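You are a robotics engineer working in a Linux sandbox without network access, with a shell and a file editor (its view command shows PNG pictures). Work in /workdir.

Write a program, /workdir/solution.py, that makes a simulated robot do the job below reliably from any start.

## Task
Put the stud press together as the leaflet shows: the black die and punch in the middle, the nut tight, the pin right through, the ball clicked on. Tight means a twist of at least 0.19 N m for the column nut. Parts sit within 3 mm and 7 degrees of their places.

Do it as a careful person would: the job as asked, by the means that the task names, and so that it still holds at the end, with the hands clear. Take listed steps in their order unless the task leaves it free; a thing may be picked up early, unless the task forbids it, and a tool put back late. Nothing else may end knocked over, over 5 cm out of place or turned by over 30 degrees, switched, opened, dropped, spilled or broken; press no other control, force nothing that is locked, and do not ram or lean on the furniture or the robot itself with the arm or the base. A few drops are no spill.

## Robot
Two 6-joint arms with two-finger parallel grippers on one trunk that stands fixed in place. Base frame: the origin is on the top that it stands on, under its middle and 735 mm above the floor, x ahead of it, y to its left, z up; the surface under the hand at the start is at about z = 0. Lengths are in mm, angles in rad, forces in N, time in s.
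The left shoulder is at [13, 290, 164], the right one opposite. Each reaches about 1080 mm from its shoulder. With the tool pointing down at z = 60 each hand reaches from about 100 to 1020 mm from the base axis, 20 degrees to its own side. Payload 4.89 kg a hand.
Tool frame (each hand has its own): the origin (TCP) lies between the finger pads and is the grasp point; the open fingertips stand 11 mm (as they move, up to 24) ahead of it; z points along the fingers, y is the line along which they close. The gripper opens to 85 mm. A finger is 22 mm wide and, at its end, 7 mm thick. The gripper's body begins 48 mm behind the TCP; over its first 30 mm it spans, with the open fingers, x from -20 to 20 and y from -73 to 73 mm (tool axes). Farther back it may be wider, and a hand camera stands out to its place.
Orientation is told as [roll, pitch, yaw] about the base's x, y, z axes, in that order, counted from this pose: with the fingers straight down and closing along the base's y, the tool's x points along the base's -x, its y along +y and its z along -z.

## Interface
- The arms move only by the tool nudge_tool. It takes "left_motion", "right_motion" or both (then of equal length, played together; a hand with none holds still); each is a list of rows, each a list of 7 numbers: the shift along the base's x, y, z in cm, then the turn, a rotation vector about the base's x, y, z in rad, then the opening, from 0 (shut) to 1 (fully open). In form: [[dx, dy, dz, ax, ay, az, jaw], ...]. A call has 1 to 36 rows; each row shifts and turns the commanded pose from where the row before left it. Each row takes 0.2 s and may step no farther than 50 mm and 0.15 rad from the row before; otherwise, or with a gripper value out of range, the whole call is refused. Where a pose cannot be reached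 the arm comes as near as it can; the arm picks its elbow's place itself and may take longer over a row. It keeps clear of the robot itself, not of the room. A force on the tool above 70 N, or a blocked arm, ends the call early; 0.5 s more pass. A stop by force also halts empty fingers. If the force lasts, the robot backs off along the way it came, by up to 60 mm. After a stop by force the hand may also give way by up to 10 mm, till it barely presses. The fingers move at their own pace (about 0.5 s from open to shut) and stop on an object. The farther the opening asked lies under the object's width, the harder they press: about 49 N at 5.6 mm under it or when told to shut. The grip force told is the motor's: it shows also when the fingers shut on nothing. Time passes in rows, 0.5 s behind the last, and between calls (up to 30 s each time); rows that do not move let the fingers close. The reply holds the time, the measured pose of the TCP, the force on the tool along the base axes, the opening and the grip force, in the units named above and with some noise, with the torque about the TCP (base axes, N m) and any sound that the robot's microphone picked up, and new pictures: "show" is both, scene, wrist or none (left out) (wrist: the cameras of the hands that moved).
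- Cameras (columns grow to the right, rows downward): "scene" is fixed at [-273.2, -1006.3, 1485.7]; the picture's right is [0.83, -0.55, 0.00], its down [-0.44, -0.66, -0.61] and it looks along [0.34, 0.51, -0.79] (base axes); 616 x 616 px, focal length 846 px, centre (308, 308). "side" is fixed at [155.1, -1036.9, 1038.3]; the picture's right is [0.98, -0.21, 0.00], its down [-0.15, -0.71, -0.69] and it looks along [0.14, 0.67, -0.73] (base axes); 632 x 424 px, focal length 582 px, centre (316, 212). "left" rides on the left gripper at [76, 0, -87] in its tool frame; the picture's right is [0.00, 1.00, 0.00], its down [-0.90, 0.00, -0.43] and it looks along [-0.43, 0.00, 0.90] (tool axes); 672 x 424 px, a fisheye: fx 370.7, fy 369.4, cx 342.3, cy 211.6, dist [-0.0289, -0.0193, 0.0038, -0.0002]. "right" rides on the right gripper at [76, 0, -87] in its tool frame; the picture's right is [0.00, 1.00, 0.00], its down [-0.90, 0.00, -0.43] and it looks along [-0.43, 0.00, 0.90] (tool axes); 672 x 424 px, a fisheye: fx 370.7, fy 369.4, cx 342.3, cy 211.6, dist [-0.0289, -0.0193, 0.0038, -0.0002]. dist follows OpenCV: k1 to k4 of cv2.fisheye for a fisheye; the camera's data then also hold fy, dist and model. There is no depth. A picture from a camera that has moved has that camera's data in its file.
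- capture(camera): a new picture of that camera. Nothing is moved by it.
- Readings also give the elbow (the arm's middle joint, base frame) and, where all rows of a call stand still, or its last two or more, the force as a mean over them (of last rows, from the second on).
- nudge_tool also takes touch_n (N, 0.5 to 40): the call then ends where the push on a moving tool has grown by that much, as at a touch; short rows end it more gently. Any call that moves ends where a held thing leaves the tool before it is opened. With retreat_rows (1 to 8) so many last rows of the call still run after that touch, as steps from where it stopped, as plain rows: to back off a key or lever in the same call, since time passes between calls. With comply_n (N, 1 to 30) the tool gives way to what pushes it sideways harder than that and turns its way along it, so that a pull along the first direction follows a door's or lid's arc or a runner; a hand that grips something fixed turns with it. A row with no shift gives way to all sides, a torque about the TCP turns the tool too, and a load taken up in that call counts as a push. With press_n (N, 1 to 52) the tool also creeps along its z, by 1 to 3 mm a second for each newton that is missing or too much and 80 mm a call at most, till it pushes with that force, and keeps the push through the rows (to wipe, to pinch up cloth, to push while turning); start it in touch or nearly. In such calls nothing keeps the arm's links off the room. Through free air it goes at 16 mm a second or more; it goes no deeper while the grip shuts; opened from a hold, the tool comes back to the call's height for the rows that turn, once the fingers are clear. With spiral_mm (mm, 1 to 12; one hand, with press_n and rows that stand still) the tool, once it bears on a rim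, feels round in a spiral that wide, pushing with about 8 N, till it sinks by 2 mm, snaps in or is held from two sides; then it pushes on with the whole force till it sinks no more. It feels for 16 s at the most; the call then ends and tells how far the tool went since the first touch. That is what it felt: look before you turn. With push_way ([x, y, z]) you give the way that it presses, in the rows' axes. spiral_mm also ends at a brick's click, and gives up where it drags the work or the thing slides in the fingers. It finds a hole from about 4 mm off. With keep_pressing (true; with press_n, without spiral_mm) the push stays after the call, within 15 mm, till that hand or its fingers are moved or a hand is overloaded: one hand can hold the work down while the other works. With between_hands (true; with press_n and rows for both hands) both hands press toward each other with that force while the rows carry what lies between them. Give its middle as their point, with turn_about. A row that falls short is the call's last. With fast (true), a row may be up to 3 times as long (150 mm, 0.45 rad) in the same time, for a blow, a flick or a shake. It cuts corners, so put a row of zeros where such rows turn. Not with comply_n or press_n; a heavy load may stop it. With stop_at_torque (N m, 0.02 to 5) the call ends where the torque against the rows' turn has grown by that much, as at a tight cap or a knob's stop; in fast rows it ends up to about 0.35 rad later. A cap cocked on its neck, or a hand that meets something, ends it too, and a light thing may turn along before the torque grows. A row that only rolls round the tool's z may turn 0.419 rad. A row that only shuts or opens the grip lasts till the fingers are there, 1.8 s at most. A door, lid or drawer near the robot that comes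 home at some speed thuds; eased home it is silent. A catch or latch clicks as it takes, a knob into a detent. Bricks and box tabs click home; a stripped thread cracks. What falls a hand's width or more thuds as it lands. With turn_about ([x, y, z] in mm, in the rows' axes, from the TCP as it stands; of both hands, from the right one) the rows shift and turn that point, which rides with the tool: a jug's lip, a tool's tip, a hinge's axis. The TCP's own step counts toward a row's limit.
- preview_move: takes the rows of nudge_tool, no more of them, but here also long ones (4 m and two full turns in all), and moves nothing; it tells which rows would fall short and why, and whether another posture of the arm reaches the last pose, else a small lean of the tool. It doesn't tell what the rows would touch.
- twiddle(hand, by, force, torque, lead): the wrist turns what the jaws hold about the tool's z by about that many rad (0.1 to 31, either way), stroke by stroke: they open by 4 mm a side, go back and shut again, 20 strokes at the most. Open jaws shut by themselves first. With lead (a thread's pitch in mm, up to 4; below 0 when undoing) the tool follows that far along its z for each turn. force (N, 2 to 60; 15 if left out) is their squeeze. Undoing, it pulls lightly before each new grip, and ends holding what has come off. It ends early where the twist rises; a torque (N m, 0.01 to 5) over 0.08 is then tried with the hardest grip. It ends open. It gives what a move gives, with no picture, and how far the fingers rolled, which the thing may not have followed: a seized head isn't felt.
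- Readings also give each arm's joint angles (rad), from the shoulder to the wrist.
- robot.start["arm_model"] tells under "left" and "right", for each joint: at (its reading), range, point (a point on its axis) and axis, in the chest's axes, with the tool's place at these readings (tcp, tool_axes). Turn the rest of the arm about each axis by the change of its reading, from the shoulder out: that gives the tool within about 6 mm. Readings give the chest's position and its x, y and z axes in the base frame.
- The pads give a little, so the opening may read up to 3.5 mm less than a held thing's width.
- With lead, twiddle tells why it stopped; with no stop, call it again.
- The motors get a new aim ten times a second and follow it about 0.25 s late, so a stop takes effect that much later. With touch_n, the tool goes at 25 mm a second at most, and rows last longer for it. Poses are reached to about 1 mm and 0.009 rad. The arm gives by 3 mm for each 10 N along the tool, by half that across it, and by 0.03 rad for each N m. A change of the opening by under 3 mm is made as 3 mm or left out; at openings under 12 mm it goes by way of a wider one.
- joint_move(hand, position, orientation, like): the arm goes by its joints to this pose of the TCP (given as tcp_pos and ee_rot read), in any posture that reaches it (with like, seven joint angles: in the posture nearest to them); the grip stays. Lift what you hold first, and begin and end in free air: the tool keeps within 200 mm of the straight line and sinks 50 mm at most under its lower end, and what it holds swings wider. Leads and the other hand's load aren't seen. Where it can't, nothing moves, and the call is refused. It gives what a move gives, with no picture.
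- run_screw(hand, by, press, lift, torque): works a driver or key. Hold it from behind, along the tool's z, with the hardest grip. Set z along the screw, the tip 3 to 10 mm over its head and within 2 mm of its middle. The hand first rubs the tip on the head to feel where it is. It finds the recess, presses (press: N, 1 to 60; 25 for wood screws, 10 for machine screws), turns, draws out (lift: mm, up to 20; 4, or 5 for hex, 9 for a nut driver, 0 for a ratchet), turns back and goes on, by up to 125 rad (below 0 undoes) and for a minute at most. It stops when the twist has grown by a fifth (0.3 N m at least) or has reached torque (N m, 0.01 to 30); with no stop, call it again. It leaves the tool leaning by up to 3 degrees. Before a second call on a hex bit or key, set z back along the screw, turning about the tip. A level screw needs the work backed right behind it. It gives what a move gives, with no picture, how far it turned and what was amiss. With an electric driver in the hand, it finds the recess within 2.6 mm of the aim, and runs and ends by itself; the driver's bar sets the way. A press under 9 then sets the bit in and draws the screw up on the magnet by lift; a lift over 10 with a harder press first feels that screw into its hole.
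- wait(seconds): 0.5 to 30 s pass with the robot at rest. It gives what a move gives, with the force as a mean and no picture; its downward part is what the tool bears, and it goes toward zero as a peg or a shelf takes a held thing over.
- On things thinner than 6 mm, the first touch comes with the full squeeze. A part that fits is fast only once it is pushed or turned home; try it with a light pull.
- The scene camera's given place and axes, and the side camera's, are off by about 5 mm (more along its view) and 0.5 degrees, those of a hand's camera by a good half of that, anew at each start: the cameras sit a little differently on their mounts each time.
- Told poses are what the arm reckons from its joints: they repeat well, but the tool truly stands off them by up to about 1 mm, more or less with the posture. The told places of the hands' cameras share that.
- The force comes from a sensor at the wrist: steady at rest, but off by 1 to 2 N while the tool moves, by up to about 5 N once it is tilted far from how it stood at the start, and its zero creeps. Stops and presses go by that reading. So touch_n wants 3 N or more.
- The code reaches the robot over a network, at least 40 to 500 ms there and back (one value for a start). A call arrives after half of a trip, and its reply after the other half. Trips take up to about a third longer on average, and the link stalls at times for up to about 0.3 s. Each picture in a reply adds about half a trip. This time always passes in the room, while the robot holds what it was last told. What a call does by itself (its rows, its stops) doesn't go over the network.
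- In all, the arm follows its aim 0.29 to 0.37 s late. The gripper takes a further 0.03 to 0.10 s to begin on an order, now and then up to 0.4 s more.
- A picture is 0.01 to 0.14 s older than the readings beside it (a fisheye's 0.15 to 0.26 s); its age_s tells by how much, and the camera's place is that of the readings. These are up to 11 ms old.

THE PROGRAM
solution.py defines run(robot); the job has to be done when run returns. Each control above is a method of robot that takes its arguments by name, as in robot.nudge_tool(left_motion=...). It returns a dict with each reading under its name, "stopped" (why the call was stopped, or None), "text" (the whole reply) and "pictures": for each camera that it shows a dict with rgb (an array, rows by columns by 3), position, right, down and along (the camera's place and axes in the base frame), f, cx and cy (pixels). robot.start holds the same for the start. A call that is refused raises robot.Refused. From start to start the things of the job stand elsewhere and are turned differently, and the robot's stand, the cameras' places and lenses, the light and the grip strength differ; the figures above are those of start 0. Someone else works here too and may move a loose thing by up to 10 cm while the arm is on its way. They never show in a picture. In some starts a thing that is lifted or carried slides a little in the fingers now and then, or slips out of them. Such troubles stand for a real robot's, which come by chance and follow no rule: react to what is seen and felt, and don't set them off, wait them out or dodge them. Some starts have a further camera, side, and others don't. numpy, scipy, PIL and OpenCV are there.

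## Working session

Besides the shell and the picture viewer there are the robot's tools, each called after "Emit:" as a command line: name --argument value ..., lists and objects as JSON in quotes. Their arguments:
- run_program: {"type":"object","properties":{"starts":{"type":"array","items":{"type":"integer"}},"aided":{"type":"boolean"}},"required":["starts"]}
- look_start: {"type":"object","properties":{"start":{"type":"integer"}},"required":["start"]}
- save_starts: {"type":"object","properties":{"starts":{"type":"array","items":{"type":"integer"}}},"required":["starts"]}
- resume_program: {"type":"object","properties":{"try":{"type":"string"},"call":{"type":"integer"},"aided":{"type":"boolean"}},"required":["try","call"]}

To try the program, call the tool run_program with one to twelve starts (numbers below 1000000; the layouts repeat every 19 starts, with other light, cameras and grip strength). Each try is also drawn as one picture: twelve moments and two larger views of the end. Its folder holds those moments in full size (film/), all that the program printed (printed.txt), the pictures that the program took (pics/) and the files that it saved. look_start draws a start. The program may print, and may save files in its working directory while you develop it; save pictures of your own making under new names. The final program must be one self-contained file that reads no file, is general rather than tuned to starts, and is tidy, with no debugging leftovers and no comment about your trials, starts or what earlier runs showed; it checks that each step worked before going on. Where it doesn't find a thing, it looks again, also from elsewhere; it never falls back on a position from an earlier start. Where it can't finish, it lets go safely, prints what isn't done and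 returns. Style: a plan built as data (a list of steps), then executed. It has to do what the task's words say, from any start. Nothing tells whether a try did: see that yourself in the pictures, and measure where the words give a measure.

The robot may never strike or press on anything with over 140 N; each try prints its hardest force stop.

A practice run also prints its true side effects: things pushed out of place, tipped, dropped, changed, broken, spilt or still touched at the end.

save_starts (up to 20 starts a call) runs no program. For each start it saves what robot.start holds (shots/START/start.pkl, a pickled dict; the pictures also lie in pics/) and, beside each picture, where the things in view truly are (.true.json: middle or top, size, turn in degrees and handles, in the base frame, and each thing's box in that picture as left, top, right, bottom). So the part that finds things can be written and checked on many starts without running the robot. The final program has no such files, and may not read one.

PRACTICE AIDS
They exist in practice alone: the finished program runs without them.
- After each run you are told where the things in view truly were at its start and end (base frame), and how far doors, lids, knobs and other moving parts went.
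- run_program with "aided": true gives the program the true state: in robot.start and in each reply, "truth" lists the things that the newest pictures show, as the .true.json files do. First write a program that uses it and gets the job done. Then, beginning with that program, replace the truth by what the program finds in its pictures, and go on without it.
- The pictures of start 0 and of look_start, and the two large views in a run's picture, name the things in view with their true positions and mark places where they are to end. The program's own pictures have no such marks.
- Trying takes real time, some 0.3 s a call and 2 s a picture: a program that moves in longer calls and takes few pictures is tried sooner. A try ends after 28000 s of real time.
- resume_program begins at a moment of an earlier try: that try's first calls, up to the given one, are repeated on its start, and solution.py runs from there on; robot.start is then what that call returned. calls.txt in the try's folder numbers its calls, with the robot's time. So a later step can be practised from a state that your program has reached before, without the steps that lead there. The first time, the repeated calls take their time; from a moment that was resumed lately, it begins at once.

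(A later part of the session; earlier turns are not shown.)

```bash
cd /workdir && cat src/f_cell.py src/g_scene.py
```

```text
# ---------------------------------------------------------------- moving about

UNKNOWN = Bulk.of([box((150, 900), (-900, 900), (-50, 200))])  # what is kept clear of until the bench is found
LOOSE_PARTS = Bulk.of([box((-200, 380), (-540, 600), (0, 100))])  # and until the parts are found
MEETING_PLACES = np.array(list(itertools.product((340, 440), (0, -170, 170), (170, 250, 340))), float)


@dataclass(eq=False)
class Part:
    kind: Kind
    pose: np.ndarray  # where it was last known to be
    grip: "Grip" = None  # while it is in the fingers
    lost: bool = False
    fitted: bool = False
    setbacks: int = 0
    shunned: tuple = ()  # the hand's orientations in which it met something on its way to the part

    @property
    def middle(self):
        return apply(self.pose, self.kind.shape.centre)

    @property
    def bulk(self):
        return self.kind.shape.bulk.at(self.pose)


def ball_bulk(spheres):
    count = len(spheres)
    return Bulk(spheres[:, None, :3], np.tile(np.eye(3), (count, 1, 1)), np.tile(spheres[:, None, 3:], 3),
                np.zeros((count, 1, 3), bool))


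def hand_bulk(opening):
    ends, rest = gripper(round(min(opening, OPEN)))
    return ends.bulk + rest.bulk


def hand_gap(opening, tool, obstacles, enough=30.0):
    return min(gap(shape, tool, obstacles, enough) for shape in gripper(round(opening)))


def looking(eye, target, yaw):
    """The tool's pose in which its camera stands at `eye` and has `target` a little clear of the fingers."""
    rotation = tool_rotation(unit(target - eye), yaw) @ turn(Y * 0.32)
    return pose(eye - rotation @ CAMERA_MOUNT[:3, 3], rotation)


def waypoints(arm, start, goal):
    """Poses that a way between these two may lead through: over each of them, nearer to the shoulder and farther out."""
    halfway = arm.leg(start, goal, 60)
    for tool in (start, goal, halfway[len(halfway) // 2]):
        outward = unit((tool[:3, 3] - arm.root) * [1, 1, 0])
        for lift, out in itertools.product((0, 50, 100, 160, 230, 310), (0, 80, 200, -90)):
            if (lift or out) and tool[2, 3] + lift < 480:
                yield shifted(tool, lift * Z + out * outward)


class Cell:
    """The two arms, and what is known of the things around them."""

    def __init__(self, robot):
        self.robot, self.arms = robot, [Arm(robot, name) for name in HANDS]
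        self.bench, self.parts, self.surveyed = None, [], False

    def other(self, arm):
        return self.arms[arm is self.arms[0]]

    def arms_for(self, point):
        """The arms, the one that is better placed for this point first."""
        return sorted(self.arms, key=lambda arm: abs(norm((point - arm.root)[:2]) - 300))

    def things(self, *but):
        """All that is known to stand about, other than the robot and the parts named."""
        if self.bench is None:
            return CAMERA_POLE
        standing = [part.bulk for part in self.parts if not (part.grip or part.lost or part in but)]
        return sum(standing, (BOARD.bulk + HOLDERS + ROOM).at(self.bench) + CAMERA_POLE)

    def obstacles(self):
        if self.surveyed:
            return self.things()
        return self.things() + (UNKNOWN if self.bench is None else LOOSE_PARTS.at(self.bench))

    @staticmethod
    def body(arm):
        """The arm as it stands, with its hand."""
        return ball_bulk(arm.posture(arm.tool).links) + hand_bulk(arm.width).at(arm.tool)

    def stance(self, arm, tool, obstacles, spare=0.08):
        """The arm's posture at this pose if its links are clear of the obstacles and of each other."""
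        posture = arm.posture(tool, spare)
        if posture is None:
            return None
        pairs = ((posture.hand, posture.trunk, 36), (posture.wrist, posture.trunk, 29), (posture.hand, posture.forearm[:-2], 5),
                 (posture.spheres, self.other(arm).column, 36))
        if any(sphere_gap(some, others) < least + 100 * spare for some, others, least in pairs):
            return None
        links = posture.links[9:]  # from above the shoulder on
        return posture if (obstacles.distance(links[:, :3]) - links[:, 3]).min() > 9 + 100 * spare else None

    @staticmethod
    def clearance(arm, tool, obstacles):
        """How near the hand and its load come to the obstacles."""
        if arm.load:
            return min(hand_gap(arm.load.grip.width, tool, obstacles), gap(arm.load.kind.shape, tool @ arm.load.grip.hold, obstacles))
        return hand_gap(arm.opening, tool, obstacles)

    def route(self, arm, goal, obstacles):
        """A short clear way to the goal, as (waypoints, postures on the way); None if there is none."""
        ends = arm.aim, goal
        tightest = [self.clearance(arm, end, obstacles) - 1.5 for end in ends]
        first_spare = next((spare for spare in (0.03, -0.02, -0.1, -0.2, -0.4) if self.stance(arm, arm.aim, obstacles, spare + 0.02)), -0.8)
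        low_down = LOOSE_PARTS.at(np.eye(4) if self.bench is None else self.bench)

        def posture_at(tool):
            away = [norm((tool - end)[:2, 3]) + 60 * norm((tool - end)[:3, :3].ravel()) for end in ends]
            margin = min(18, *(room + 0.25 * distance for room, distance in zip(tightest, away)))
            posture = self.stance(arm, tool, obstacles, min(0.03, first_spare + 0.0003 * away[0]))
            if posture and self.clearance(arm, tool, obstacles) >= margin:
                return posture if min(away) < 80 or self.clearance(arm, tool, low_down) > 0 else None
            return None

        @lru_cache(maxsize=None)
        def postures_on(first, last):
            tools = arm.leg(nodes[first], nodes[last], 20)[::-1]
            postures = list(itertools.takewhile(bool, (posture_at(tools[k]) for k in sorted(range(len(tools)), key=lambda k: k % 4))))
            if not postures:
                lengths[:, last] = np.inf
            if len(postures) < len(tools):
                lengths[first, last] = np.inf
            return postures

        nodes = [*ends, *waypoints(arm, *ends)]
        marks = np.array([[*node[:3, 3], *(250 * node[:3, 2]), 250 * arm.yaw_of(node)] for node in nodes])
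        lengths = norm(marks[:, None] - marks) + 40
        for _ in range(400):
            previous, path = dijkstra(lengths, indices=0, return_predecessors=True)[1], [1]
            while path[0] > 0:
                path.insert(0, previous[path[0]])
            if path[0] < 0:
                break
            legs = list(zip(path, path[1:]))
            if all(postures_on(*leg) and lengths[leg] < np.inf for leg in legs):
                return [nodes[k] for k in path[1:]], [posture for leg in legs for posture in postures_on(*leg)]
        return None

    def park(self, arm, spheres):
        """Move this arm to a resting place that is clear of the spheres."""
        obstacles = self.obstacles() + self.body(self.other(arm))
        for swing, reach in ((0.3, 400), (0.15, 400), (0, 380), (0.6, 380), (1.0, 380), (1.6, 380), (2.2, 380)):
            if self.bench is None and swing > 0:
                continue
            rotation = turn(Z * swing * arm.side)
            place = pose(arm.root + rotation @ [reach, arm.offset, 190], rotation @ DOWN)
            posture = self.stance(arm, place, obstacles)
            if posture and sphere_gap(posture.spheres, spheres) > 45 and (found := self.route(arm, place, obstacles)):
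                arm.move(*found[0])
                return
        raise Setback(f"the {arm.name} arm is in the way")

    def travel(self, arm, goal, then=(), show=False):
        """Go to the goal by a clear way; the other arm also makes room for the poses that are to follow."""
        found, other = self.route(arm, goal, self.obstacles()), self.other(arm)
        if found is None:
            raise Setback(f"no clear way for the {arm.name} arm")
        spheres = np.concatenate([posture.spheres for posture in found[1] + [arm.posture(tool) for tool in then]])
        if sphere_gap(other.posture(other.aim).spheres, spheres) < 45:
            self.park(other, spheres)
        arm.move(*found[0], show=show)

    def meetings(self, arm, offsets):
        """Yields poses for this arm, each with the one of the `offsets` from it that the other hand can then take."""
        other, things, offsets = self.other(arm), self.things(), np.array(offsets[::1 + 2 * (len(offsets) // 30)])
        rotations = np.array([tool_rotation(way, yaw) for way in sphere(110) if way[2] < 0.2 for yaw in steps(np.pi, np.pi / 6)])
        ways = rotations[:, None, :, 2], np.einsum("aij,bj->abi", rotations, offsets[:, :3, 2])
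        costs = sum(np.arccos(-way[..., 2].clip(-1, 1)) ** 2 + 0.8 * hand.side * way[..., 1] + 9 * (way[..., 2] > 0.2)
                    for hand, way in zip((arm, other), ways))
        totals = costs.min(1)[:, None] + MEETING_PLACES[:, 2] / 300 + abs(MEETING_PLACES[:, 1]) / 1000

        def leaves_room(posture, approach):
            partner = self.stance(other, approach, things)
            return partner and min(sphere_gap(partner.links, posture.spheres), sphere_gap(partner.hand, posture.links),
                                   self.clearance(other, approach, things)) > 25

        for rotation, place in zip(*np.unravel_index(np.argsort(totals, axis=None)[:4000], totals.shape)):
            tool = pose(MEETING_PLACES[place], rotations[rotation])
            posture = self.stance(arm, tool, things)
            if posture and all(self.stance(arm, place, things) and self.clearance(arm, place, things) > 25
                               for place in (tool, backed(tool, 50), backed(tool, 100))):
                for offset in offsets[np.argsort(costs[rotation])]:
                    if leaves_room(posture, tool @ offset) and leaves_room(posture, backed(tool @ offset, 110)):
                        yield tool, offset
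                        break

    def meet(self, arm, offsets, standoff=0.0):
        """Bring the other hand to one of the `offsets` from this one, less the standoff, and take a picture."""
        other = self.other(arm)
        for tool, offset in itertools.islice(self.meetings(arm, offsets), 0, 50, 4):
            if self.route(arm, tool, self.things()):
                self.travel(arm, tool)
                obstacles = self.things() + self.body(arm) + arm.load.kind.shape.bulk.at(tool @ arm.load.grip.hold)
                if found := self.route(other, backed(tool @ offset, 110), obstacles):
                    other.move(*found[0], backed(tool @ offset, standoff), show=True)
                    return offset
        raise Setback("the hands find no place to meet")

    def view(self, arm):
        screen = self.body(self.other(arm)) + ball_bulk(arm.posture(arm.tool).trunk) + hand_bulk(arm.width).at(arm.tool)
        if self.bench is not None:
            screen += ROOM[1:].at(self.bench)
        return View(arm.picture(), arm, screen + CAMERA_POLE)

    def past_loads(self, view):
        """The view, for looking at other things than those in the fingers."""
        view.screen = sum((arm.load.kind.shape.bulk.at(arm.tool @ arm.load.grip.hold) for arm in self.arms if arm.load), view.screen)
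        return view

    def look(self, arm, target, spots):
        """A view of the target from the first of the spots, given as (eye, yaw), that the hand can get to."""
        obstacles = self.obstacles()
        tools = (looking(eye, target, yaw) for eye, yaw in spots)
        clear = (tool for tool in tools if self.stance(arm, tool, obstacles) and self.clearance(arm, tool, obstacles) > 25)
        for tool in itertools.islice(clear, 5):
            try:
                self.travel(arm, tool, show=True)
                return self.past_loads(self.view(arm))
            except Setback:
                continue
        return None

    def look_closely(self, target, size, earlier, things, pitch=0.7):
        """A slanting view of the target from near by, from another side than the earlier views."""
        for arm in self.arms_for(target):
            spots, outward = [], heading(target - arm.root)
            for distance, slant, swing in itertools.product((165, 200, 250, 320), (pitch, 0.6 * pitch), steps(2.7, 0.3)):
                sight = turn(Z * (outward + swing)) @ [math.sin(slant), 0, -math.cos(slant)]
                eye = target - (distance + size) * sight
                alike = sum(max(0, 0.85 - angle_between(sight, target - view.eye)) for view in earlier)
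                hidden = things.hit(target[None] - 12 * sight, -sight[None], -4)[0] < distance
                cost = distance / 100 + 2 * (pitch - slant) + 0.25 * abs(swing) + 4 * alike + 2 * hidden
                spots.append((cost + 0.15 * abs(outward + swing - arm.yaw_of(arm.aim)), eye, outward + swing))
            if view := self.look(arm, target, [spot[1:] for spot in sorted(spots, key=lambda spot: spot[0])]):
                return view
        raise Setback("no hand can get a close look")
# ---------------------------------------------------------------- knowing where things are

SURVEY_SPOTS = ((-70, -120, 130), (20, 30, 130), (130, 170, 130), (130, 170, 370), (20, 30, 370), (-70, -120, 370))
SURVEY_DODGES = ((0, 0, 0), (40, 0, 0), (0, 50, 0), (40, 50, 0), (0, 0, -1.2), (0, 0, 1.2), (80, 50, 0), (120, 50, 0))
SURVEY_BOX = ((-280, -545, 0), (370, 590, 100))
SURE = 0.42  # the likeness from which a find is trusted


def find_base(cell):
    """The rough pose of the press's base, from the first two views that show it."""
    views = []
    for arm, (eye_y, target_y) in itertools.product(cell.arms, ((0, 0), (150, 30), (-130, -60), (300, 200))):
        eyes = [np.array([x, eye_y * arm.side, 400.0]) for x in (260, 320)]
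        if view := cell.look(arm, np.array([400.0, target_y * arm.side, 0]), [(eye, 0) for eye in eyes]):
            arm.tint = np.median(view.rgb[60:260, 140:540].reshape(-1, 3), 0)
            views = views[-2:] + [view]
        if len(views) > 1:
            volume = Volume(views, (120, -350, 0), np.array([600, 350, 100]), 4, ["green"], CAMERA_POLE)
            guesses = volume.search(BASE_SHAPE, "green", UP, steps(1, 0.05), (10, 12))
            merit, guess = max(guesses, key=lambda guess: guess[0], default=(0, None))
            if merit > 0.8:
                return fit(BASE_SHAPE, shifted(guess, -Z * guess[2, 3]), views, CAMERA_POLE, (6, 6, 0, 0, 0, 0.05), (10, 7, 5, 3))
    raise Setback("the base of the press is nowhere to be seen")


def get_bearings(cell):
    """Find the bench, and from it each camera's true place and the board's colour in it."""
    base = Part(BASE, find_base(cell), fitted=True)
    cell.parts, cell.bench, placings = [base], base.pose, []
    for arm in cell.arms:
        target, views = apply(cell.bench, (45, 0, 40)), []
        for distance, pitch, swing in ((380, 0.15, 0), (250, 0.55, -1.3), (240, 0.7, 0), (250, 0.55, 1.3)):
            sight = turn(Z * swing * arm.side) @ [math.sin(pitch), 0, -math.cos(pitch)]
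            views.append(cell.look(arm, target, [(target - (distance + more) * sight, swing * arm.side) for more in (0, 40, 80)]))
        views = [view for view in views if view]
        if len(views) < 2:
            raise Setback(f"the {arm.name} camera cannot get a view of the press")
        arm.mount, placing, miss = calibrate(views, cell.bench, cell.things(base))
        if miss > 1.5:
            raise Setback(f"the {arm.name} camera's views of the press do not agree")
        placings.append(placing)
        cell.bench = base.pose = np.mean(placings, 0)
        board = apply(cell.bench, list(itertools.product(range(-130, 180, 15), range(-400, 400, 15), [BOARD_TOP])))
        arm.tint = np.median(np.concatenate([view.sample(view.rgb, view.project(board[view.shows(board, cell.things())]))
                                             for view in views]), 0)


def survey(cell, kit, height=390, fallen=False):
    """Look over the whole table for those parts of the kit whose places are not known."""
    views = []
    for arm, (eye_x, target_x, y) in itertools.product(cell.arms, SURVEY_SPOTS):
        spots = [(apply(cell.bench, (eye_x + ahead, (y - inward) * arm.side, height)), yaw * arm.side)
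                 for ahead, inward, yaw in SURVEY_DODGES]
        views.append(cell.look(arm, apply(cell.bench, (target_x, 1.05 * y * arm.side, 0)), spots))
    views, corners = [view for view in views if view], apply(cell.bench, SURVEY_BOX)
    for least, rivals, effort in ((0.52, 1, 1), (0.15, 1 + fallen, 4)):
        missing = list((Counter(kit) - Counter(part.kind for part in cell.parts)).elements())
        if missing:
            finds = identify(missing * rivals, views, *corners, cell.things(), 2.5, fallen, effort=effort)
            cell.parts += [Part(kind, placing) for score, kind, placing in finds if score > least]
    cell.surveyed = True


def settled(kind, placing, others):
    """The pose with the noise taken out of it: level if it nearly is, and resting on what it nearly touches."""
    for mask in ((0, 0, 1), (1, 1, 0)) if kind.round else np.eye(3):
        up = placing[:3, :3] @ (placing[2, :3] * mask)
        if angle_between(up, Z) * kind.shape.radius < 2:
            placing = turned(placing, turn_onto(up, Z), apply(placing, kind.shape.centre))
    lift = np.arange(-2.5, 2.6, 0.25)
    gaps = np.array([kind.gaps(shifted(placing, Z * height), others).min() for height in lift])
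    return shifted(placing, Z * lift[gaps > 0][0]) if gaps[0] < 0 < gaps[-1] else placing


def examine(cell, part):
    """Find the part's pose anew from near by, and those of its neighbours.  Gives the views; none if it is not there."""
    kind, target, views = part.kind, part.middle, []
    top = target[2] + kind.shape.radius + 30
    if part.lost:
        target = target - Z * (cell.things().hit(target[None], -Z[None])[0] - 12)
    for reach in (110, 130, 130) if part.lost else (35, 120, 120):
        for _ in range(1 if views else 2):
            views.append(cell.look_closely(target, 0.8 * kind.shape.radius + 50 * part.lost, views, cell.things(part)))
        for other in cell.parts:
            if not (other is part or other.fitted or other.lost) and other.bulk.distance(target[None])[0] < kind.shape.radius + 90:
                score, _, placing = refine(other.kind, other.pose, views, cell.things(other))
                other.pose = placing if score > SURE else other.pose
        span, level = (kind.shape.radius + reach) * np.array([1, 1, 0]), target * [1, 1, 0]
        finds = identify([kind], views[-3:], level - span, level + span + Z * max(top, 80), cell.things(part),
                         1.5 if span[0] < 85 else 2, reach > 100 or part.setbacks > 0, [(kind, part.pose)])
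        if finds and finds[0][0] > SURE:
            part.pose, part.lost = settled(kind, finds[0][2], cell.things(part)), False
            return views if norm((part.middle - target)[:2]) < 30 else examine(cell, part)
    return []


def hole_in_ball(views, centres, others, expected):
    """The direction of the ball's hole and True; or, if no view shows it, its likeliest direction and False."""
    ways, merit, seen = sphere(3000), np.zeros(3000), np.zeros(3000)
    first = unit(cross(ways, [0.6, 0.8, 0]))
    ring = circle(8)[:, :1, None] * first + circle(8)[:, 1:2, None] * cross(ways, first)
    for view, centre in zip(views, centres):
        mouths = centre + KNOB_FLAT * ways
        facing = ramp((unit(view.eye - mouths) * ways).sum(1), 0.15, 0.6) * view.shows(mouths, others)
        inside, around = (np.log(view.sample(view.soft, view.project(mouths + radius * ring)).mean(-1) + 6.0) for radius in (2.3, 6.3))
        merit += facing * (np.sort(around, 0)[1] - inside.mean(0) - 0.12)
        seen = np.maximum(seen, facing)
    if merit.max() > 0.12:
        near = ways @ ways[merit.argmax()] > 0.95
        return unit(np.maximum(merit - 0.6 * merit.max(), 0) * near @ ways), True
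    odds = (1 - seen) ** 2 * np.exp(2 * ways @ expected)
    return ways[::10][(ramp(ways[::10] @ ways.T, 0.3, 0.9) @ odds).argmax()], False


def with_hole(placing, direction):
    """The ball's pose, turned so that its hole points this way."""
    return turned(placing, turn_onto(-placing[:3, 2], direction), apply(placing, Z * KNOB_FLAT))


def examine_ball(cell, part, views):
    """Go round the lying ball until its hole is seen, or as much of it as can be."""
    centre, others = apply(part.pose, Z * KNOB_FLAT), cell.things(part)
    while True:
        direction, found = hole_in_ball(views, [centre] * len(views), others, -Z)
        if found or len(views) > 4:
            part.pose = with_hole(part.pose, direction)
            return
        views.append(cell.look_closely(centre, 10, views, others, pitch=1.0))


def seek(cell, kind, kit, seat):
    """A loose part of this kind, freshly seen from near by."""
    def awkwardness(part):
        return norm(part.pose[:3, 3] - seat[:3, 3]) > 25, part.setbacks, round(1 - abs(part.pose[2, 2]), 1), cell.parts.index(part)

    for height in (None, 330, 280, 400):
        if height:
            survey(cell, kit, height, fallen=True)
        for part in sorted((part for part in cell.parts if part.kind is kind and not part.fitted), key=awkwardness):
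            if views := examine(cell, part):
                if kind is KNOB and norm(part.pose[:3, 3] - seat[:3, 3]) > 25:
                    examine_ball(cell, part, views)
                return part
            cell.parts.remove(part)
    raise Missing(f"the {kind.name} is nowhere to be seen")


def measure_hold(cell, arm, view):
    """Find how the part truly sits in the fingers: about as it was gripped, unless it has clearly slid or swung."""
    part, tool, others = arm.load, arm.tool, cell.things()
    shape, across = part.kind.shape, tool[:3, 1]
    fall = unit(tool[2, 1] * across - Z)

    def trial(slide, swing):
        start = shifted(turned(tool @ part.grip.hold, turn(swing * across), apply(tool, Z * 16)), slide * fall)
        leeway = (0.8, 0.5, 2 if slide else 0.5, 0.003, 0.06 if swing else 0.008, 0.003)
        placing = fit(shape, start, [view], others, leeway, (9, 6, 4, 2.5, 2, 1.5), np.column_stack([cross(across, fall), across, fall]))
        return edge_support(shape, placing, [view], others) - 0.14 * bool(slide) - 0.08 * bool(swing), placing

    slips = [(slide, 0) for slide in (0, 2, 5, 9, -2, -5)] + [(1, swing) for swing in (-0.3, -0.12, 0.12, 0.3) if part.kind is not KNOB]
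    support, placing = max((trial(*slip) for slip in slips), key=lambda find: find[0])
    if support > 0.25:
        part.grip = replace(part.grip, hold=inverse(tool) @ placing)


def drift(cell, view, part):
    """The small move that takes a fitted part from its known pose to where this view shows it."""
    placing = fit(part.kind.shape, part.pose, [view], cell.things(part), (1.5, 1.5, 0.5, 0.001, 0.001, 0.008), (6, 4, 3, 2, 1.5))
    return placing @ inverse(part.pose)
```

```bash
cd /workdir && cat src/h_grips.py src/j_plan.py dev/x_log.py
```

```text
# ---------------------------------------------------------------- choosing grips

SPREAD = 10.0  # how much wider than a part the fingers open
STANDOFF = 45.0  # the straight run of the open hand to a part and away from it
LIFT = 55.0
HOVER = 22.0  # the gap between a part and its seat while both are looked at
STEEPEST = 1.15  # how far the hand may lean to pick a part up
NO_WAY = (np.inf, None)


@dataclass
class Grip:
    hold: np.ndarray  # the part's pose in the tool frame
    width: float
    cost: float
    pinch: int
    central: bool


@lru_cache(maxsize=None)
def grips_on(kind):
    """All ways to have the pads on the kind's pinches: from any side, and more or less deep and off centre."""
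    grips = []
    for (rank, (middle, across, width)), side, lean in itertools.product(
            enumerate(kind.pinches), SIDES[kind.round:], np.arange(0, 2 * np.pi, np.pi / 12)):
        along = turn(across * lean) @ (-X if across[2] else -Z)
        rotation = np.column_stack([cross(side * across, along), side * across, along])
        for aside, depth in itertools.product((0, -4, 4, -7, 7), (2, 4, 6, 9, 13)):
            tool = pose(middle - rotation @ [aside, 0, fingertip(width) - depth], rotation)
            grips.append(Grip(inverse(tool), width, 0.3 * rank + 0.05 * abs(aside) + 1.6 / depth, rank, aside == 0))
    return grips


def cheapest(candidates, judge):
    """The cheapest (cost, result) that `judge` makes of the candidates, given as (least cost, item)."""
    best = NO_WAY
    for least, item in sorted(candidates, key=lambda candidate: candidate[0]):
        if least >= best[0] - 0.04:
            break
        best = min(best, judge(least, item), key=lambda outcome: outcome[0])
    return best


def tools_at(arm, kind, grip, placing, steepest):
    """Costs and poses of the tool that has this grip on a part in this pose."""
    tools = placing @ kind.symmetries @ inverse(grip.hold)
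    lean = np.arccos(-tools[:, 2, 2].clip(-1, 1))
    outward = unit((placing[:3, 3] - arm.root) * [1, 1, 0])
    return np.where(lean < steepest, lean ** 2 + 0.1 * (1 + tools[:, :3, 0] @ outward), np.inf), tools


def plan_reach(cell, arm, part, grip, placing, out, steepest, wanted):
    """(cost, tool) for taking or leaving the part in this pose, from which the shift `out` frees it."""
    costs, tools = tools_at(arm, part.kind, grip, placing, steepest)
    costs += sum(np.einsum("kij,ij->k", tools[:, :3, :3], rotation) > 2.8 for rotation in part.shunned)
    things = cell.things(part)
    around = things + part.kind.shape.bulk.at(placing)

    def crowding(room):
        return np.where(room > 0.5, 0.4 * np.maximum(wanted - room, 0), np.inf)

    def judge(_, k):
        tool, room = tools[k], wanted
        if not all(cell.stance(arm, place, things) for place in (tool, shifted(tool, out), backed(tool, STANDOFF))):
            return NO_WAY
        for share in (0, 0.33, 0.67, 1):
            room = min(room, hand_gap(grip.width + SPREAD, backed(tool, share * STANDOFF), around, wanted))
            if room <= 0.5:
                return NO_WAY
            room = min(room, hand_gap(grip.width, shifted(tool, share * out), things, wanted))
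        return costs[k] + crowding(room), tool

    corners = np.array([(x, side * (grip.width / 2 + y), fingertip(grip.width), 1)
                        for x in (-11, -4, 4, 11) for side in SIDES for y in (0, 6, 12)])
    corners = (corners @ tools.transpose(0, 2, 1))[..., :3]
    room = things.near(corners[0].mean(0), 70).distance(corners.reshape(-1, 3)).reshape(len(tools), -1).min(1)
    return cheapest(zip(costs + crowding(room), range(len(tools))), judge)


def plan_fit(cell, arm, part, grip, step):
    """(cost, (tool, how far short of its seat the part then is)) for fitting the part with this grip."""
    def judge(least, short):
        out = -step.way_in(cell) * (step.entry + HOVER - short)
        cost, tool = plan_reach(cell, arm, part, grip, step.home(cell, short), out, step.steepest, 2.0)
        return least + cost, (tool, short)

    return cheapest({0.15 * slack: step.rest + slack for slack in (0, step.slack / 2, step.slack)}.items(), judge)


def least_fit_cost(cell, arm, grip, step):
    return tools_at(arm, step.kind, grip, step.home(cell), step.steepest)[0].min()


def plan_handover(cell, giver, part, held, step):
    """(cost, (grip, poses in the giver's tool frame)) for the other hand to take the part over and then fit it."""
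    taker, holding = cell.other(giver), hand_bulk(held.width) + hand_bulk(held.width + SPREAD)
    loaded = holding + part.kind.shape.bulk.at(held.hold)

    def clear(grip, offset):
        return offset[2, 2] < 0.3 and all(
            hand_gap(grip.width, shifted(offset, Z * back), holding, 3) >= 3
            and hand_gap(grip.width + SPREAD, backed(offset, back), loaded, 3) >= 3 for back in (0, 15, 30, 50, 80))

    def judge(_, grip):
        offsets = [offset for offset in held.hold @ part.kind.symmetries @ inverse(grip.hold) if clear(grip, offset)]
        return (grip.cost + plan_fit(cell, taker, part, grip, step)[0], (grip, offsets)) if offsets else NO_WAY

    return cheapest([(grip.cost + least_fit_cost(cell, taker, grip, step), grip)
                     for grip in grips_on(part.kind) if grip.central], judge)


def picks_of(cell, part):
    """The grips that are not too steep for the lying part, as (least cost, (arm, grip, their own cost))."""
    picks = [(tools_at(arm, part.kind, grip, part.pose, STEEPEST)[0].min(), arm, grip, grip.cost + 0.5 * rank)
             for rank, arm in enumerate(cell.arms_for(part.middle)) for grip in grips_on(part.kind)]
    return [(least + cost, (arm, grip, cost)) for least, arm, grip, cost in picks if least < np.inf]


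def plan_pick(cell, part, arm, grip, cost):
    """(cost, (arm, grip, tool)) for picking the part up in this way."""
    more, tool = plan_reach(cell, arm, part, grip, part.pose, Z * LIFT, STEEPEST, 3.5)
    return cost + more, (arm, grip, tool)


def plain_picks(cell, part):
    """The best way to pick the part up by each of its pinches, whatever is to follow; the best of them first."""
    picks = picks_of(cell, part)
    bests = [cheapest([pick for pick in picks if pick[1][1].pinch == rank], lambda _, choice: plan_pick(cell, part, *choice))
             for rank in range(len(part.kind.pinches))]
    return [pick for cost, pick in sorted(bests, key=lambda best: best[0]) if pick]


def choose_pick(cell, part, step):
    """(arm, grip, tool): so that the part can be fitted at once, or else be handed over, or at least be moved."""
    def judge(_, choice):
        cost, pick = plan_pick(cell, part, *choice)
        return (cost + plan_fit(cell, pick[0], part, pick[1], step)[0], pick) if cost < np.inf else NO_WAY

    direct = cheapest([(least + least_fit_cost(cell, *choice[:2], step), choice) for least, choice in picks_of(cell, part)], judge)[1]
    picks = [direct] if direct else plain_picks(cell, part)
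    if len(picks) > 1:
        return next((pick for pick in picks if plan_handover(cell, pick[0], part, pick[1], step)[1]), picks[0])
    return picks[0] if picks else None
# ---------------------------------------------------------------- the plan

NUT_TORQUE, THREAD_PITCH = 0.3, 1.25
TRIES = 8


@dataclass(eq=False)
class Step:
    """One part, and how it is fitted to the part that it goes `on`, in that part's frame."""
    kind: Kind
    on: Kind
    seat: np.ndarray
    entry: float  # how far short of its seat it first meets something
    way: tuple = (0, 0, -1)  # the direction in which it goes in
    touch: float = 5.0  # the push at which it counts as having caught
    slack: float = 0.0  # how far it may be left to slide home by its weight
    steepest: float = 1.0  # how far the hand may lean
    rest: float = 0.0  # how far short of its seat it stays until `finish` drives it home
    finish: Callable = None
    sure: float = 0.35  # the likeness from which it counts as seen in its seat
    through: "Step" = None  # the step that fits the part through which it is passed

    def occupant(self, cell):
        return min((part for part in cell.parts if part.fitted and part.kind is self.kind),
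                   key=lambda part: norm((part.pose - self.home(cell))[:3, 3]))

    def support(self, cell):
        return next(part for part in cell.parts if part.fitted and part.kind is self.on)

    def way_in(self, cell):
        return self.support(cell).pose[:3, :3] @ self.way

    def home(self, cell, short=0.0):
        return shifted(self.support(cell).pose @ self.seat, -short * self.way_in(cell))


SPRING_STEPS = [Step(SPRING, HEAD, pose((0, y, 15.8)), entry=4, sure=0.78) for y in STATIONS]
PLAN = [
    *(Step(kind, BASE, pose((0, y, 30.8)), entry=14, slack=5)
      for kind, y in zip((BRASS_DIE, BLACK_DIE, BRASS_DIE), STATIONS)),
    Step(FENCE, BASE, pose((33, 0, 28.5)), entry=17),
    Step(HEAD, BASE, pose((0, 0, 86)), entry=88, touch=9, steepest=0.6),
    Step(WASHER, BASE, pose((COLUMN_X, 0, 156.3)), entry=19, slack=4),
    Step(NUT, BASE, pose((COLUMN_X, 0, 162.6)), entry=12.5, rest=8.3, finish=screw_down),
    *SPRING_STEPS,
    *(Step(kind, HEAD, pose((0, y, -12.3)), entry=52, slack=5, through=spring)
      for kind, y, spring in zip((BRASS_PUNCH, BLACK_PUNCH, BRASS_PUNCH), STATIONS, SPRING_STEPS)),
    Step(LEVER, HEAD, pose((0, 0, 52)), entry=21),
    Step(PIN, HEAD, pose((PIVOT_X, 23.5, 61), turn_onto(Z, -Y)), entry=42, way=(0, 1, 0), touch=8),
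    Step(KNOB, LEVER, pose((HANDLE_X, 0, 79)), entry=13.5, steepest=1.7, rest=1.3, finish=click_on),
]
KIT = [step.kind for step in PLAN]


def carry_out(cell, step):
    """Fit the step's part; after a setback, go on from wherever the part then is."""
    part, placed, held_tries = None, False, 0
    for _ in range(TRIES):
        try:
            placed = placed and is_seated(cell, part, step, second_look(cell, part))
            if not placed:
                arm = next((arm for arm in cell.arms if arm.load), None)
                held_tries = held_tries + 1 if arm else 0
                if arm and (arm.load is not part or held_tries > 2):
                    put_down(cell, arm)
                if not (arm and arm.load):
                    part, held_tries = seek(cell, step.kind, KIT, step.home(cell)), 0
                    arm = fetch(cell, part, step)
                arm = make_ready(cell, arm, step)
                fit_in(cell, arm, step)
                placed = True
                let_go(arm)
                if not is_seated(cell, part, step, [cell.view(arm)]):
                    continue
            if step.finish:
                step.finish(cell, part, step)
            part.fitted = True
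            return True
        except Setback as setback:
            print(f"Setback: {setback}.")
            if part:
                part.setbacks += 1
    return False


def withdraw(cell):
    """Put down whatever is still held, and take both hands away from the press."""
    for arm in cell.arms:
        with suppress(Setback):
            if arm.load:
                put_down(cell, arm)
        with suppress(Setback):
            cell.park(arm, np.array([[*apply(cell.bench, (50, 0, 120)), 130]]))


def run(robot):
    cell, remaining, redone = Cell(robot), list(PLAN), 0
    try:
        get_bearings(cell)
        survey(cell, KIT)
        while remaining and redone < TRIES:
            try:
                if not carry_out(cell, remaining[0]):
                    break
                remaining.pop(0)
            except Undone as undone:
                print(f"Setback: the {undone.args[0].kind.name} has left its seat.")
                remaining, redone = [*undone.args, *remaining], redone + 1
    except Exception as trouble:
        print(f"Stopping: {trouble}.")
    if cell.bench is not None:
        withdraw(cell)
    print("Not fitted: " + ", ".join(step.kind.name for step in remaining) + "." if remaining else "The press is assembled.")
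# ---- development hooks
import pickle as _pk, time as _t, traceback as _tb, functools as _ft, resource as _rs
_S=dict(n=0,cell=None,calls=0,depth=0)
def _f(x):
    if isinstance(x,np.ndarray): return str(np.round(x[:3,3] if x.shape==(4,4) else x,1).tolist()).replace(', ',' ')
    if isinstance(x,(float,np.floating)): return '%.2f'%x
    return str(x)
def log(*a):
    c=_S['cell']; clock=max(arm.reply['clock'] for arm in c.arms) if c else 0
    open('log.txt','a').write('%5.0f #%d '%(clock,_S['calls'])+' '.join(_f(x) for x in a)+'\n')
def _state():
    c=_S['cell']
    return dict(bench=c.bench,parts=[(p.kind.name,p.pose,p.grip and (p.grip.hold,p.grip.width,p.grip.cost),p.lost,p.fitted) for p in c.parts],
        arms=[(a.name,a.mount,a.tint,a.aim,a.opening,a.load and c.parts.index(a.load),a.tool) for a in c.arms],calls=_S['calls'])
def _save(view,tag):
    _S['n']+=1; name='v%03d_%s.pkl'%(_S['n'],tag.replace(' ','_'))
    _pk.dump(dict(png=cv2.imencode('.png',view.rgb)[1],told=view.told,camera=view.camera,focal=view.focal,centre=view.centre,lens=view.lens,size=view.size,hand=view.arm.name,
        screen=list(vars(view.screen).values()),state=_state(),truth=view.arm.reply.get('truth')),open(name,'wb')); return name[:4]
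_view=Cell.view
def _v(self,arm):
    v=_view(self,arm); v.tag=_save(v,[f.name for f in _tb.extract_stack() if f.name in('find_base','get_bearings','survey','examine','examine_ball','pick_up','hand_over','inspect_ball','line_up','second_look','come_over','is_in_place','carry_out')][-1]+'_'+_S.get('kind','')); return v
Cell.view=_v
def _wrap(name,after=None,before=None):
    f=globals()[name]
    @_ft.wraps(f)
    def g(*a,**k):
        t=_t.process_time(); b=before(*a,**k) if before else None
        try: r=f(*a,**k)
        except (Setback,Missing,Undone) as e: log('!!',name,str(e)[:100]); raise
        except Exception: log('CRASH',_tb.format_exc()); raise
        if after: log(name,*after(r,b,*a,**k),'cpu%.1f'%(_t.process_time()-t))
        return r
    globals()[name]=g
_tilt=lambda T:round(math.degrees(angle_between(T[:3,2],Z)))
_lean=lambda T:round(math.degrees(angle_between(T[:3,2],-Z)))
def _b(cell,T): return inverse(cell.bench)@T
_wrap('get_bearings',lambda r,b,c:(c.bench,heading(c.bench[:3,0])*1e3,*[a.mount for a in c.arms]))
_wrap('survey',lambda r,b,c,*a,**k:[' '.join('%s%s/%d'%(p.kind.name.replace('brass ','').replace('black ','b'),str(p.middle.round().astype(int).tolist()).replace(', ',' '),_tilt(p.pose)) for p in c.parts if not p.fitted)])
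_idf=identify
def identify(w,*a,**k):
    r=_idf(w,*a,**k); _S['score']=[round(float(f[0]),2) for f in r]; return r
_wrap('examine',lambda r,b,c,p:(p.kind.name,[v.tag for v in r],p.middle,'moved',norm(p.middle-b),'tilt',_tilt(p.pose),_S.get('score')),lambda c,p:p.middle)
_wrap('examine_ball',lambda r,b,c,p,v:(len(v),-p.pose[:3,2]))
_wrap('choose_pick',lambda r,b,c,p,s:('NONE',) if r is None else (r[0].name,'lean',_lean(r[2]),'w',r[1].width,'cost',r[1].cost,'mid',apply(r[1].hold,p.kind.shape.centre),'rel',_lean(r[1].hold)))
_wrap('reach_in',lambda r,b,arm,tool,p:('corr',b,'miss',(arm.tool-tool)[:3,3],arm.reply['stopped'] or ''),lambda arm,tool,p:(tool-backed(arm.aim,-STANDOFF))[:3,3])
_wrap('pick_up',lambda r,b,c,p,a,g,t:('width',a.width,'F',a.force))
_wrap('hand_over',lambda r,b,c,g,s:(r.name,'width',r.width,r.tool,_lean(r.tool)))
_wrap('inspect_ball',lambda r,b,c,a:(r,(-a.load.grip.hold[:3,2]*100).round()))
_wrap('put_down',lambda r,b,c,a:(a.tool,))
def _hold(r,b,c,a,v):
    h=a.load.grip.hold; k=a.load.kind
    return v.tag,'d',apply(h,k.shape.centre)-apply(b,k.shape.centre),'rot',np.degrees(rotvec_of(h[:3,:3]@b[:3,:3].T))[1],'sup',edge_support(k.shape,a.tool@h,[v],c.things())
_wrap('measure_hold',_hold,lambda c,a,v:a.load.grip.hold)
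_wrap('line_up',lambda r,b,c,a,s:('drift',_S['drift'],'short',r[1],'lean',_lean(r[0]),'yaw',a.yaw_of(r[0])))
_dr=drift
def drift(c,v,p):
    r=_dr(c,v,p); _S['drift']=np.r_[apply(r,p.pose[:3,3])-p.pose[:3,3],heading(r[:3,0])*1e3]; return r
_lu=line_up
def line_up(c,a,s):
    r=_lu(c,a,s); _S['goal']=r[0]; _S['way']=s.way_in(c); return r
_mv=Arm.move
def _m(self,*g,**k):
    r=_mv(self,*g,**k)
    if ('touch_n' in k or 'press_n' in k) and _tb.extract_stack()[-2].name in('fit_in','click_on'):
        log('   ','spiral' if 'spiral_mm' in k else 'press' if 'press_n' in k else 'touch','off',(self.tool-_S['goal'])[:3,3],'F',self.force,'w',self.width,(r or '')[:60],self.reply.get('heard') or '')
    return r
Arm.move=_m
_sc=Arm.screw
def _s(self,*a):
    r=_sc(self,*a); log('    screw',self.tool,self.reply['stopped'],self.reply[self.name+'_joint angles'][-1],repr(self.reply['text'][:330])); return r
Arm.screw=_s
_wrap('fit_in')
_lk=likeness
def likeness(*a):
    r=_lk(*a); _S['like']=r; _S['likepose']=a[1]; return r
_wrap('is_seated',lambda r,b,c,p,s,v:(r,[x.tag for x in v],'like',_S['like'],'off',(_S['likepose']-p.pose)[:3,3],'drift',_S['drift']),lambda *a:_S.update(like=0.))
_ri=reach_in
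def reach_in(*a):
    _S['prelike']=_S.get('like'); log('    like',_S.get('like')); return _ri(*a)
for _n in('screw_down','click_on','seek','make_ready','carry_out','withdraw'): _wrap(_n)
_co=carry_out
def carry_out(c,s):
    _S['kind']=s.kind.name; k=[i for i,x in enumerate(PLAN) if x is s][0]; _pk.dump(_state(),open('state%02d.pkl'%k,'wb'))
    log('== STEP',k,s.kind.name,'rss',_rs.getrusage(0).ru_maxrss//1024); return _co(c,s)
class _R:
    def __init__(s,r): s._r=r
    def __getattr__(s,n):
        x=getattr(s._r,n)
        if n in('nudge_tool','twiddle','capture','preview_move','wait'):
            def g(**k):
                _S['calls']+=1; r=x(**k)
                if r.get('heard') : log('    heard',r['heard'])
                if r.get('stopped') and 'touch_n' not in k and 'press_n' not in k and n!='twiddle' or 'out of reach' in r.get('text',''): log('    STOP',r.get('stopped'),[r[h+'_joint angles'] for h in HANDS] if 'out of reach' in r['text'] else '',_tb.extract_stack()[-3].name)
                return r
            return g
        return x
_ci=Cell.__init__
def _c(self,robot): _ci(self,robot); _S['cell']=self
Cell.__init__=_c
_run=run
def run(robot):
    try: _run(_R(robot)); log('END')
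    except Exception: log(_tb.format_exc()); raise
```

```bash
cd /workdir && cat src/i_actions.py
```

```text
# ---------------------------------------------------------------- handling the parts

def close_on(arm, part, grip):
    arm.move(opening=0, rest=3)
    if abs(arm.width - grip.width) > 3.5:
        arm.move(opening=max(arm.width, grip.width) + SPREAD, rest=2)
        arm.move(backed(arm.aim, STANDOFF), step=15)
        raise Setback(f"the fingers did not close on the {part.kind.name} as they should")


def reach_in(arm, tool, part):
    """Run the open hand straight in to the pose; it backs out if it meets something on the way."""
    standoff = arm.aim
    arm.move(backed(tool, 20), step=15)
    if arm.move(tool, step=3, touch_n=5, rest=1):
        if (tool - arm.tool)[:3, 3] @ tool[:3, 2] > 3:
            arm.move(backed(arm.aim, 20), standoff, step=15)
            part.shunned += (tool[:3, :3],)
            raise Setback(f"the hand met something on its way to the {part.kind.name}")
        arm.move(backed(arm.aim, 1), step=3)


def pick_up(cell, part, arm, grip, tool):
    kind = part.kind
    arm.move(opening=grip.width + SPREAD)
    cell.travel(arm, backed(tool, STANDOFF), then=[tool, shifted(tool, Z * LIFT)], show=True)
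    views, others = [cell.view(arm)], cell.things(part)
    seen = fit(kind.shape, part.pose, views, others, (1.5, 1.5, 0.3, 0.005, 0.005, 0.02 * (not kind.round)), (6, 4, 3, 2, 1.5))
    if likeness(kind, seen, views, others) < 0.3:
        raise Setback(f"the {kind.name} is no longer where it was")
    reach_in(arm, seen @ inverse(part.pose) @ tool, part)
    close_on(arm, part, grip)
    arm.load, part.grip = part, grip
    if arm.move(shifted(arm.aim, Z * LIFT), step=5, touch_n=22):
        let_go(arm)
        raise Setback(f"the {kind.name} is stuck")


def let_go(arm):
    """Open the fingers and draw the hand back."""
    width, part = arm.load.grip.width, arm.unload()
    arm.move(opening=width + SPREAD, rest=2)
    arm.move(backed(arm.aim, STANDOFF), step=15, show=True)
    return part


def put_down(cell, arm):
    """Set the held part down on a free spot of the board."""
    part, things = arm.load, cell.things()
    below = max(fingertip(part.grip.width), apply(part.grip.hold, part.kind.shape.skin)[:, 2].max())
    spots = apply(cell.bench, list(itertools.product(range(-90, 150, 20), range(-370, 371, 20), [BOARD_TOP + 20])))
    room = things[things.centre[:, 0, 2] > BOARD_TOP].distance(spots)
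    for k in np.argsort(norm(spots - arm.aim[:3, 3]) / 12 - np.minimum(room, 70 + part.kind.shape.radius))[:150]:
        tool = pose(spots[k] + Z * below, tool_rotation(-Z, heading(spots[k] - arm.root)))
        if cell.stance(arm, tool, things) and cell.clearance(arm, tool, things) > 18 and cell.route(arm, tool, things):
            cell.travel(arm, tool)
            arm.move(shifted(tool, -Z * 35), step=2, touch_n=4)
            break
    let_go(arm).lost = True


def fetch(cell, part, step):
    """Pick the part up for this step and give the arm; where it is hemmed in, first move its nearest neighbour away."""
    if pick := choose_pick(cell, part, step):
        pick_up(cell, part, *pick)
        return pick[0]
    loose = [other for other in cell.parts if not (other is part or other.fitted or other.lost)]
    for other in sorted(loose, key=lambda other: gap(part.kind.shape, part.pose, other.bulk, 80)):
        if gap(part.kind.shape, part.pose, other.bulk, 80) < 80 and examine(cell, other) and (picks := plain_picks(cell, other)):
            pick_up(cell, other, *picks[0])
            put_down(cell, picks[0][0])
            examine(cell, other)
            break
    raise Setback(f"there was no room to take the {part.kind.name}")


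def hand_over(cell, giver, step):
    part, taker = giver.load, cell.other(giver)
    plan = plan_handover(cell, giver, part, part.grip, step)[1]
    if plan is None:
        put_down(cell, giver)
        raise Setback(f"the {part.kind.name} cannot be fitted as it is held")
    grip, offsets = plan
    taker.move(opening=grip.width + SPREAD)
    offset = cell.meet(giver, offsets, STANDOFF)
    held = giver.tool @ part.grip.hold
    seen = fit(part.kind.shape, held, [cell.view(taker)], cell.things(), (1, 1, 1, 0.003, 0.003, 0.003), (6, 4, 3, 2, 1.5))
    reach_in(taker, seen @ inverse(held) @ giver.tool @ offset, part)
    close_on(taker, part, grip)
    let_go(giver)
    taker.load, part.grip = part, grip
    giver.move(backed(giver.aim, STANDOFF), step=15)
    return taker


def inspect_ball(cell, arm):
    """Show the held ball to the other camera until that has seen its hole squarely; False if it never does."""
    part, other = arm.load, cell.other(arm)
    own = cell.view(arm)
    measure_hold(cell, arm, own)
    centre, hand = apply(part.grip.hold, Z * KNOB_FLAT), hand_bulk(part.grip.width)
    views, centres = [own.moved(inverse(arm.tool))], [centre]
    other.move(opening=OPEN)
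    for _ in range(5):
        hole = -part.grip.hold[:3, 2]
        ways = [way for way in sphere(150) if way @ hole > 0.86 and np.isinf(hand.hit(centre + 16 * way, way[None], -3)[0])]
        offsets = [pose(centre, turn_onto(Z, way)) @ looking(Z * 165, np.zeros(3), yaw) for way in ways for yaw in steps(np.pi, 0.8)]
        offsets = [offset for offset in offsets if hand_gap(OPEN, offset, hand) > 15]
        if not offsets:
            break
        cell.meet(arm, offsets)
        views.append(cell.view(other).moved(inverse(arm.tool)))
        seen = fit(KNOB_SHAPE, part.grip.hold, views[-1:], hand[:0], (1.5, 1.5, 1.5, 0, 0, 0), (7, 5, 3, 2, 1.5))
        centres.append(apply(seen, Z * KNOB_FLAT))
        other.move(backed(other.aim, 60))
        hole, found = hole_in_ball(views, centres, hand[:0], hole)
        part.grip = replace(part.grip, hold=with_hole(part.grip.hold, hole))
        if found and angle_between(hole, views[-1].eye - centre) < 0.8:
            return True
    return False


def make_ready(cell, arm, step):
    """Pass the part from hand to hand until one can fit it; gives that arm."""
    for _ in range(3):
        if (step.kind is not KNOB or inspect_ball(cell, arm)) and plan_fit(cell, arm, arm.load, arm.load.grip, step)[0] < np.inf:
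            return arm
        arm = hand_over(cell, arm, step)
    raise Setback(f"neither hand gets a grip with which it can fit the {step.kind.name}")


def line_up(cell, arm, step):
    """Hover before the seat and look at both; gives the tool's goal and how far short of its seat that leaves the part."""
    part = arm.load
    for _ in range(3):
        cost, plan = plan_fit(cell, arm, part, part.grip, step)
        if cost == np.inf:
            break
        tool, short = plan
        placing = tool @ part.grip.hold
        hover = shifted(tool, -step.way_in(cell) * (step.entry + HOVER - short))
        cell.travel(arm, hover, then=[tool, backed(tool, STANDOFF)], show=True)
        view = cell.view(arm)
        measure_hold(cell, arm, view)
        goal = drift(cell, cell.past_loads(view), step.support(cell)) @ placing @ inverse(part.grip.hold)
        if norm((goal - tool)[:3, 3]) < 6 and angle_between(goal[:3, 2], tool[:3, 2]) < 0.1:
            return goal, short
    raise Setback(f"the {part.kind.name} has shifted in the fingers")


def fit_in(cell, arm, step):
    """Guide the held part into its seat, feeling round for the way in where it catches."""
    if step.through:
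        line_up(cell, arm, step)
        guide = step.through.occupant(cell)
        if not is_in_place(cell, guide, step.through, arm):
            guide.fitted = False
            raise Undone(step.through)
    goal, short = line_up(cell, arm, step)
    way, hover = step.way_in(cell), arm.aim
    mouth = shifted(goal, -way * (step.entry - short + 4))

    def left():
        return (goal - arm.tool)[:3, 3] @ way

    arm.trim(mouth, way)
    arm.move(shifted(goal, way * (3 if short == step.rest else 0)), step=2, rest=1, touch_n=step.touch)
    for press in (10, 12, 16, 22):
        if left() > 1.5:
            arm.move(rest=3, press_n=press, spiral_mm=4, push_way=way.tolist())
    if left() > 2.5:
        arm.move(shifted(arm.aim, -way * (step.entry - short + 4 - left())), step=4, touch_n=25)
        arm.move(hover, step=10)
        raise Setback(f"the {step.kind.name} does not go into its seat")


def is_seated(cell, part, step, views):
    """Whether the views show the part in its seat, or resting on the way into it."""
    part.pose = step.home(cell, step.rest)
    views = [view.moved(inverse(drift(cell, view, step.support(cell)))) for view in views]
    others, finds = cell.things(part), []
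    for short in np.linspace(0, step.rest, 1 + int(step.rest / 3)):
        placing = fit(part.kind.shape, step.home(cell, short), views, others, (1, 1, 1.5, 0.02, 0.02, 0.02), (7, 5, 3, 2, 1.5))
        if part.kind.apart(placing, step.home(cell, short)) < 2.8:
            finds.append((likeness(part.kind, placing, views, others), short))
    score, short = max(finds, default=(0, step.rest))
    part.pose = step.home(cell, short)
    return score > step.sure


def second_look(cell, part):
    views = []
    for _ in range(2):
        views.append(cell.look_closely(part.middle, 0.8 * part.kind.shape.radius, views, cell.things(part)))
    return views


def is_in_place(cell, part, step, arm):
    """Whether the part is seated, as this hand now sees it or else on a second look."""
    return is_seated(cell, part, step, [cell.past_loads(cell.view(arm))]) or is_seated(cell, part, step, second_look(cell, part))


def come_over(cell, part, step, opening, height):
    """Bring a hand straight over the part's axis; gives the arm and its pose with the fingertips at that height of the part."""
    place, things = apply(part.pose, Z * (height + fingertip(opening))), cell.things()
    for arm in sorted(cell.arms, key=lambda arm: norm(arm.aim[:3, 3] - place)):
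        for swing in (0, -0.5, 0.5, -1, 1):
            tool = pose(place, tool_rotation(-Z, heading(place - arm.root) + swing))
            if cell.stance(arm, tool, things) and cell.stance(arm, backed(tool, STANDOFF), things):
                arm.move(opening=opening)
                cell.travel(arm, backed(tool, STANDOFF), then=[tool], show=True)
                return arm, drift(cell, cell.view(arm), step.support(cell)) @ tool
    raise Setback(f"no hand can get over the {part.kind.name}")


def screw_down(cell, part, step):
    arm, tool = come_over(cell, part, step, 40, 6)
    reach_in(arm, tool, part)
    tight, height = False, np.inf
    while not tight and tool[2, 3] - step.rest - 4 < arm.tool[2, 3] < height - 1:
        height = arm.tool[2, 3]
        tight = arm.screw(NUT_TORQUE, THREAD_PITCH)
    arm.unwind(STANDOFF)
    arm.move(backed(tool, STANDOFF), show=True)
    if not (tight and is_in_place(cell, part, replace(step, rest=0.0), arm)):
        raise Setback("the nut is not down tight")


def click_on(cell, part, step):
    arm, tool = come_over(cell, part, step, 0, KNOB_FLAT + 15.4)
    arm.move(backed(tool, 6), step=15)
    if arm.move(backed(tool, -8), step=2, touch_n=4):
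        for press in (40, 52):
            if not any("snap" in sound for hand in cell.arms for sound in hand.heard):
                arm.move(rest=15, press_n=press)
    arm.move(backed(tool, STANDOFF), step=15)
    if not any("snap" in sound for hand in cell.arms for sound in hand.heard):
        raise Setback("the ball has not clicked on")
```

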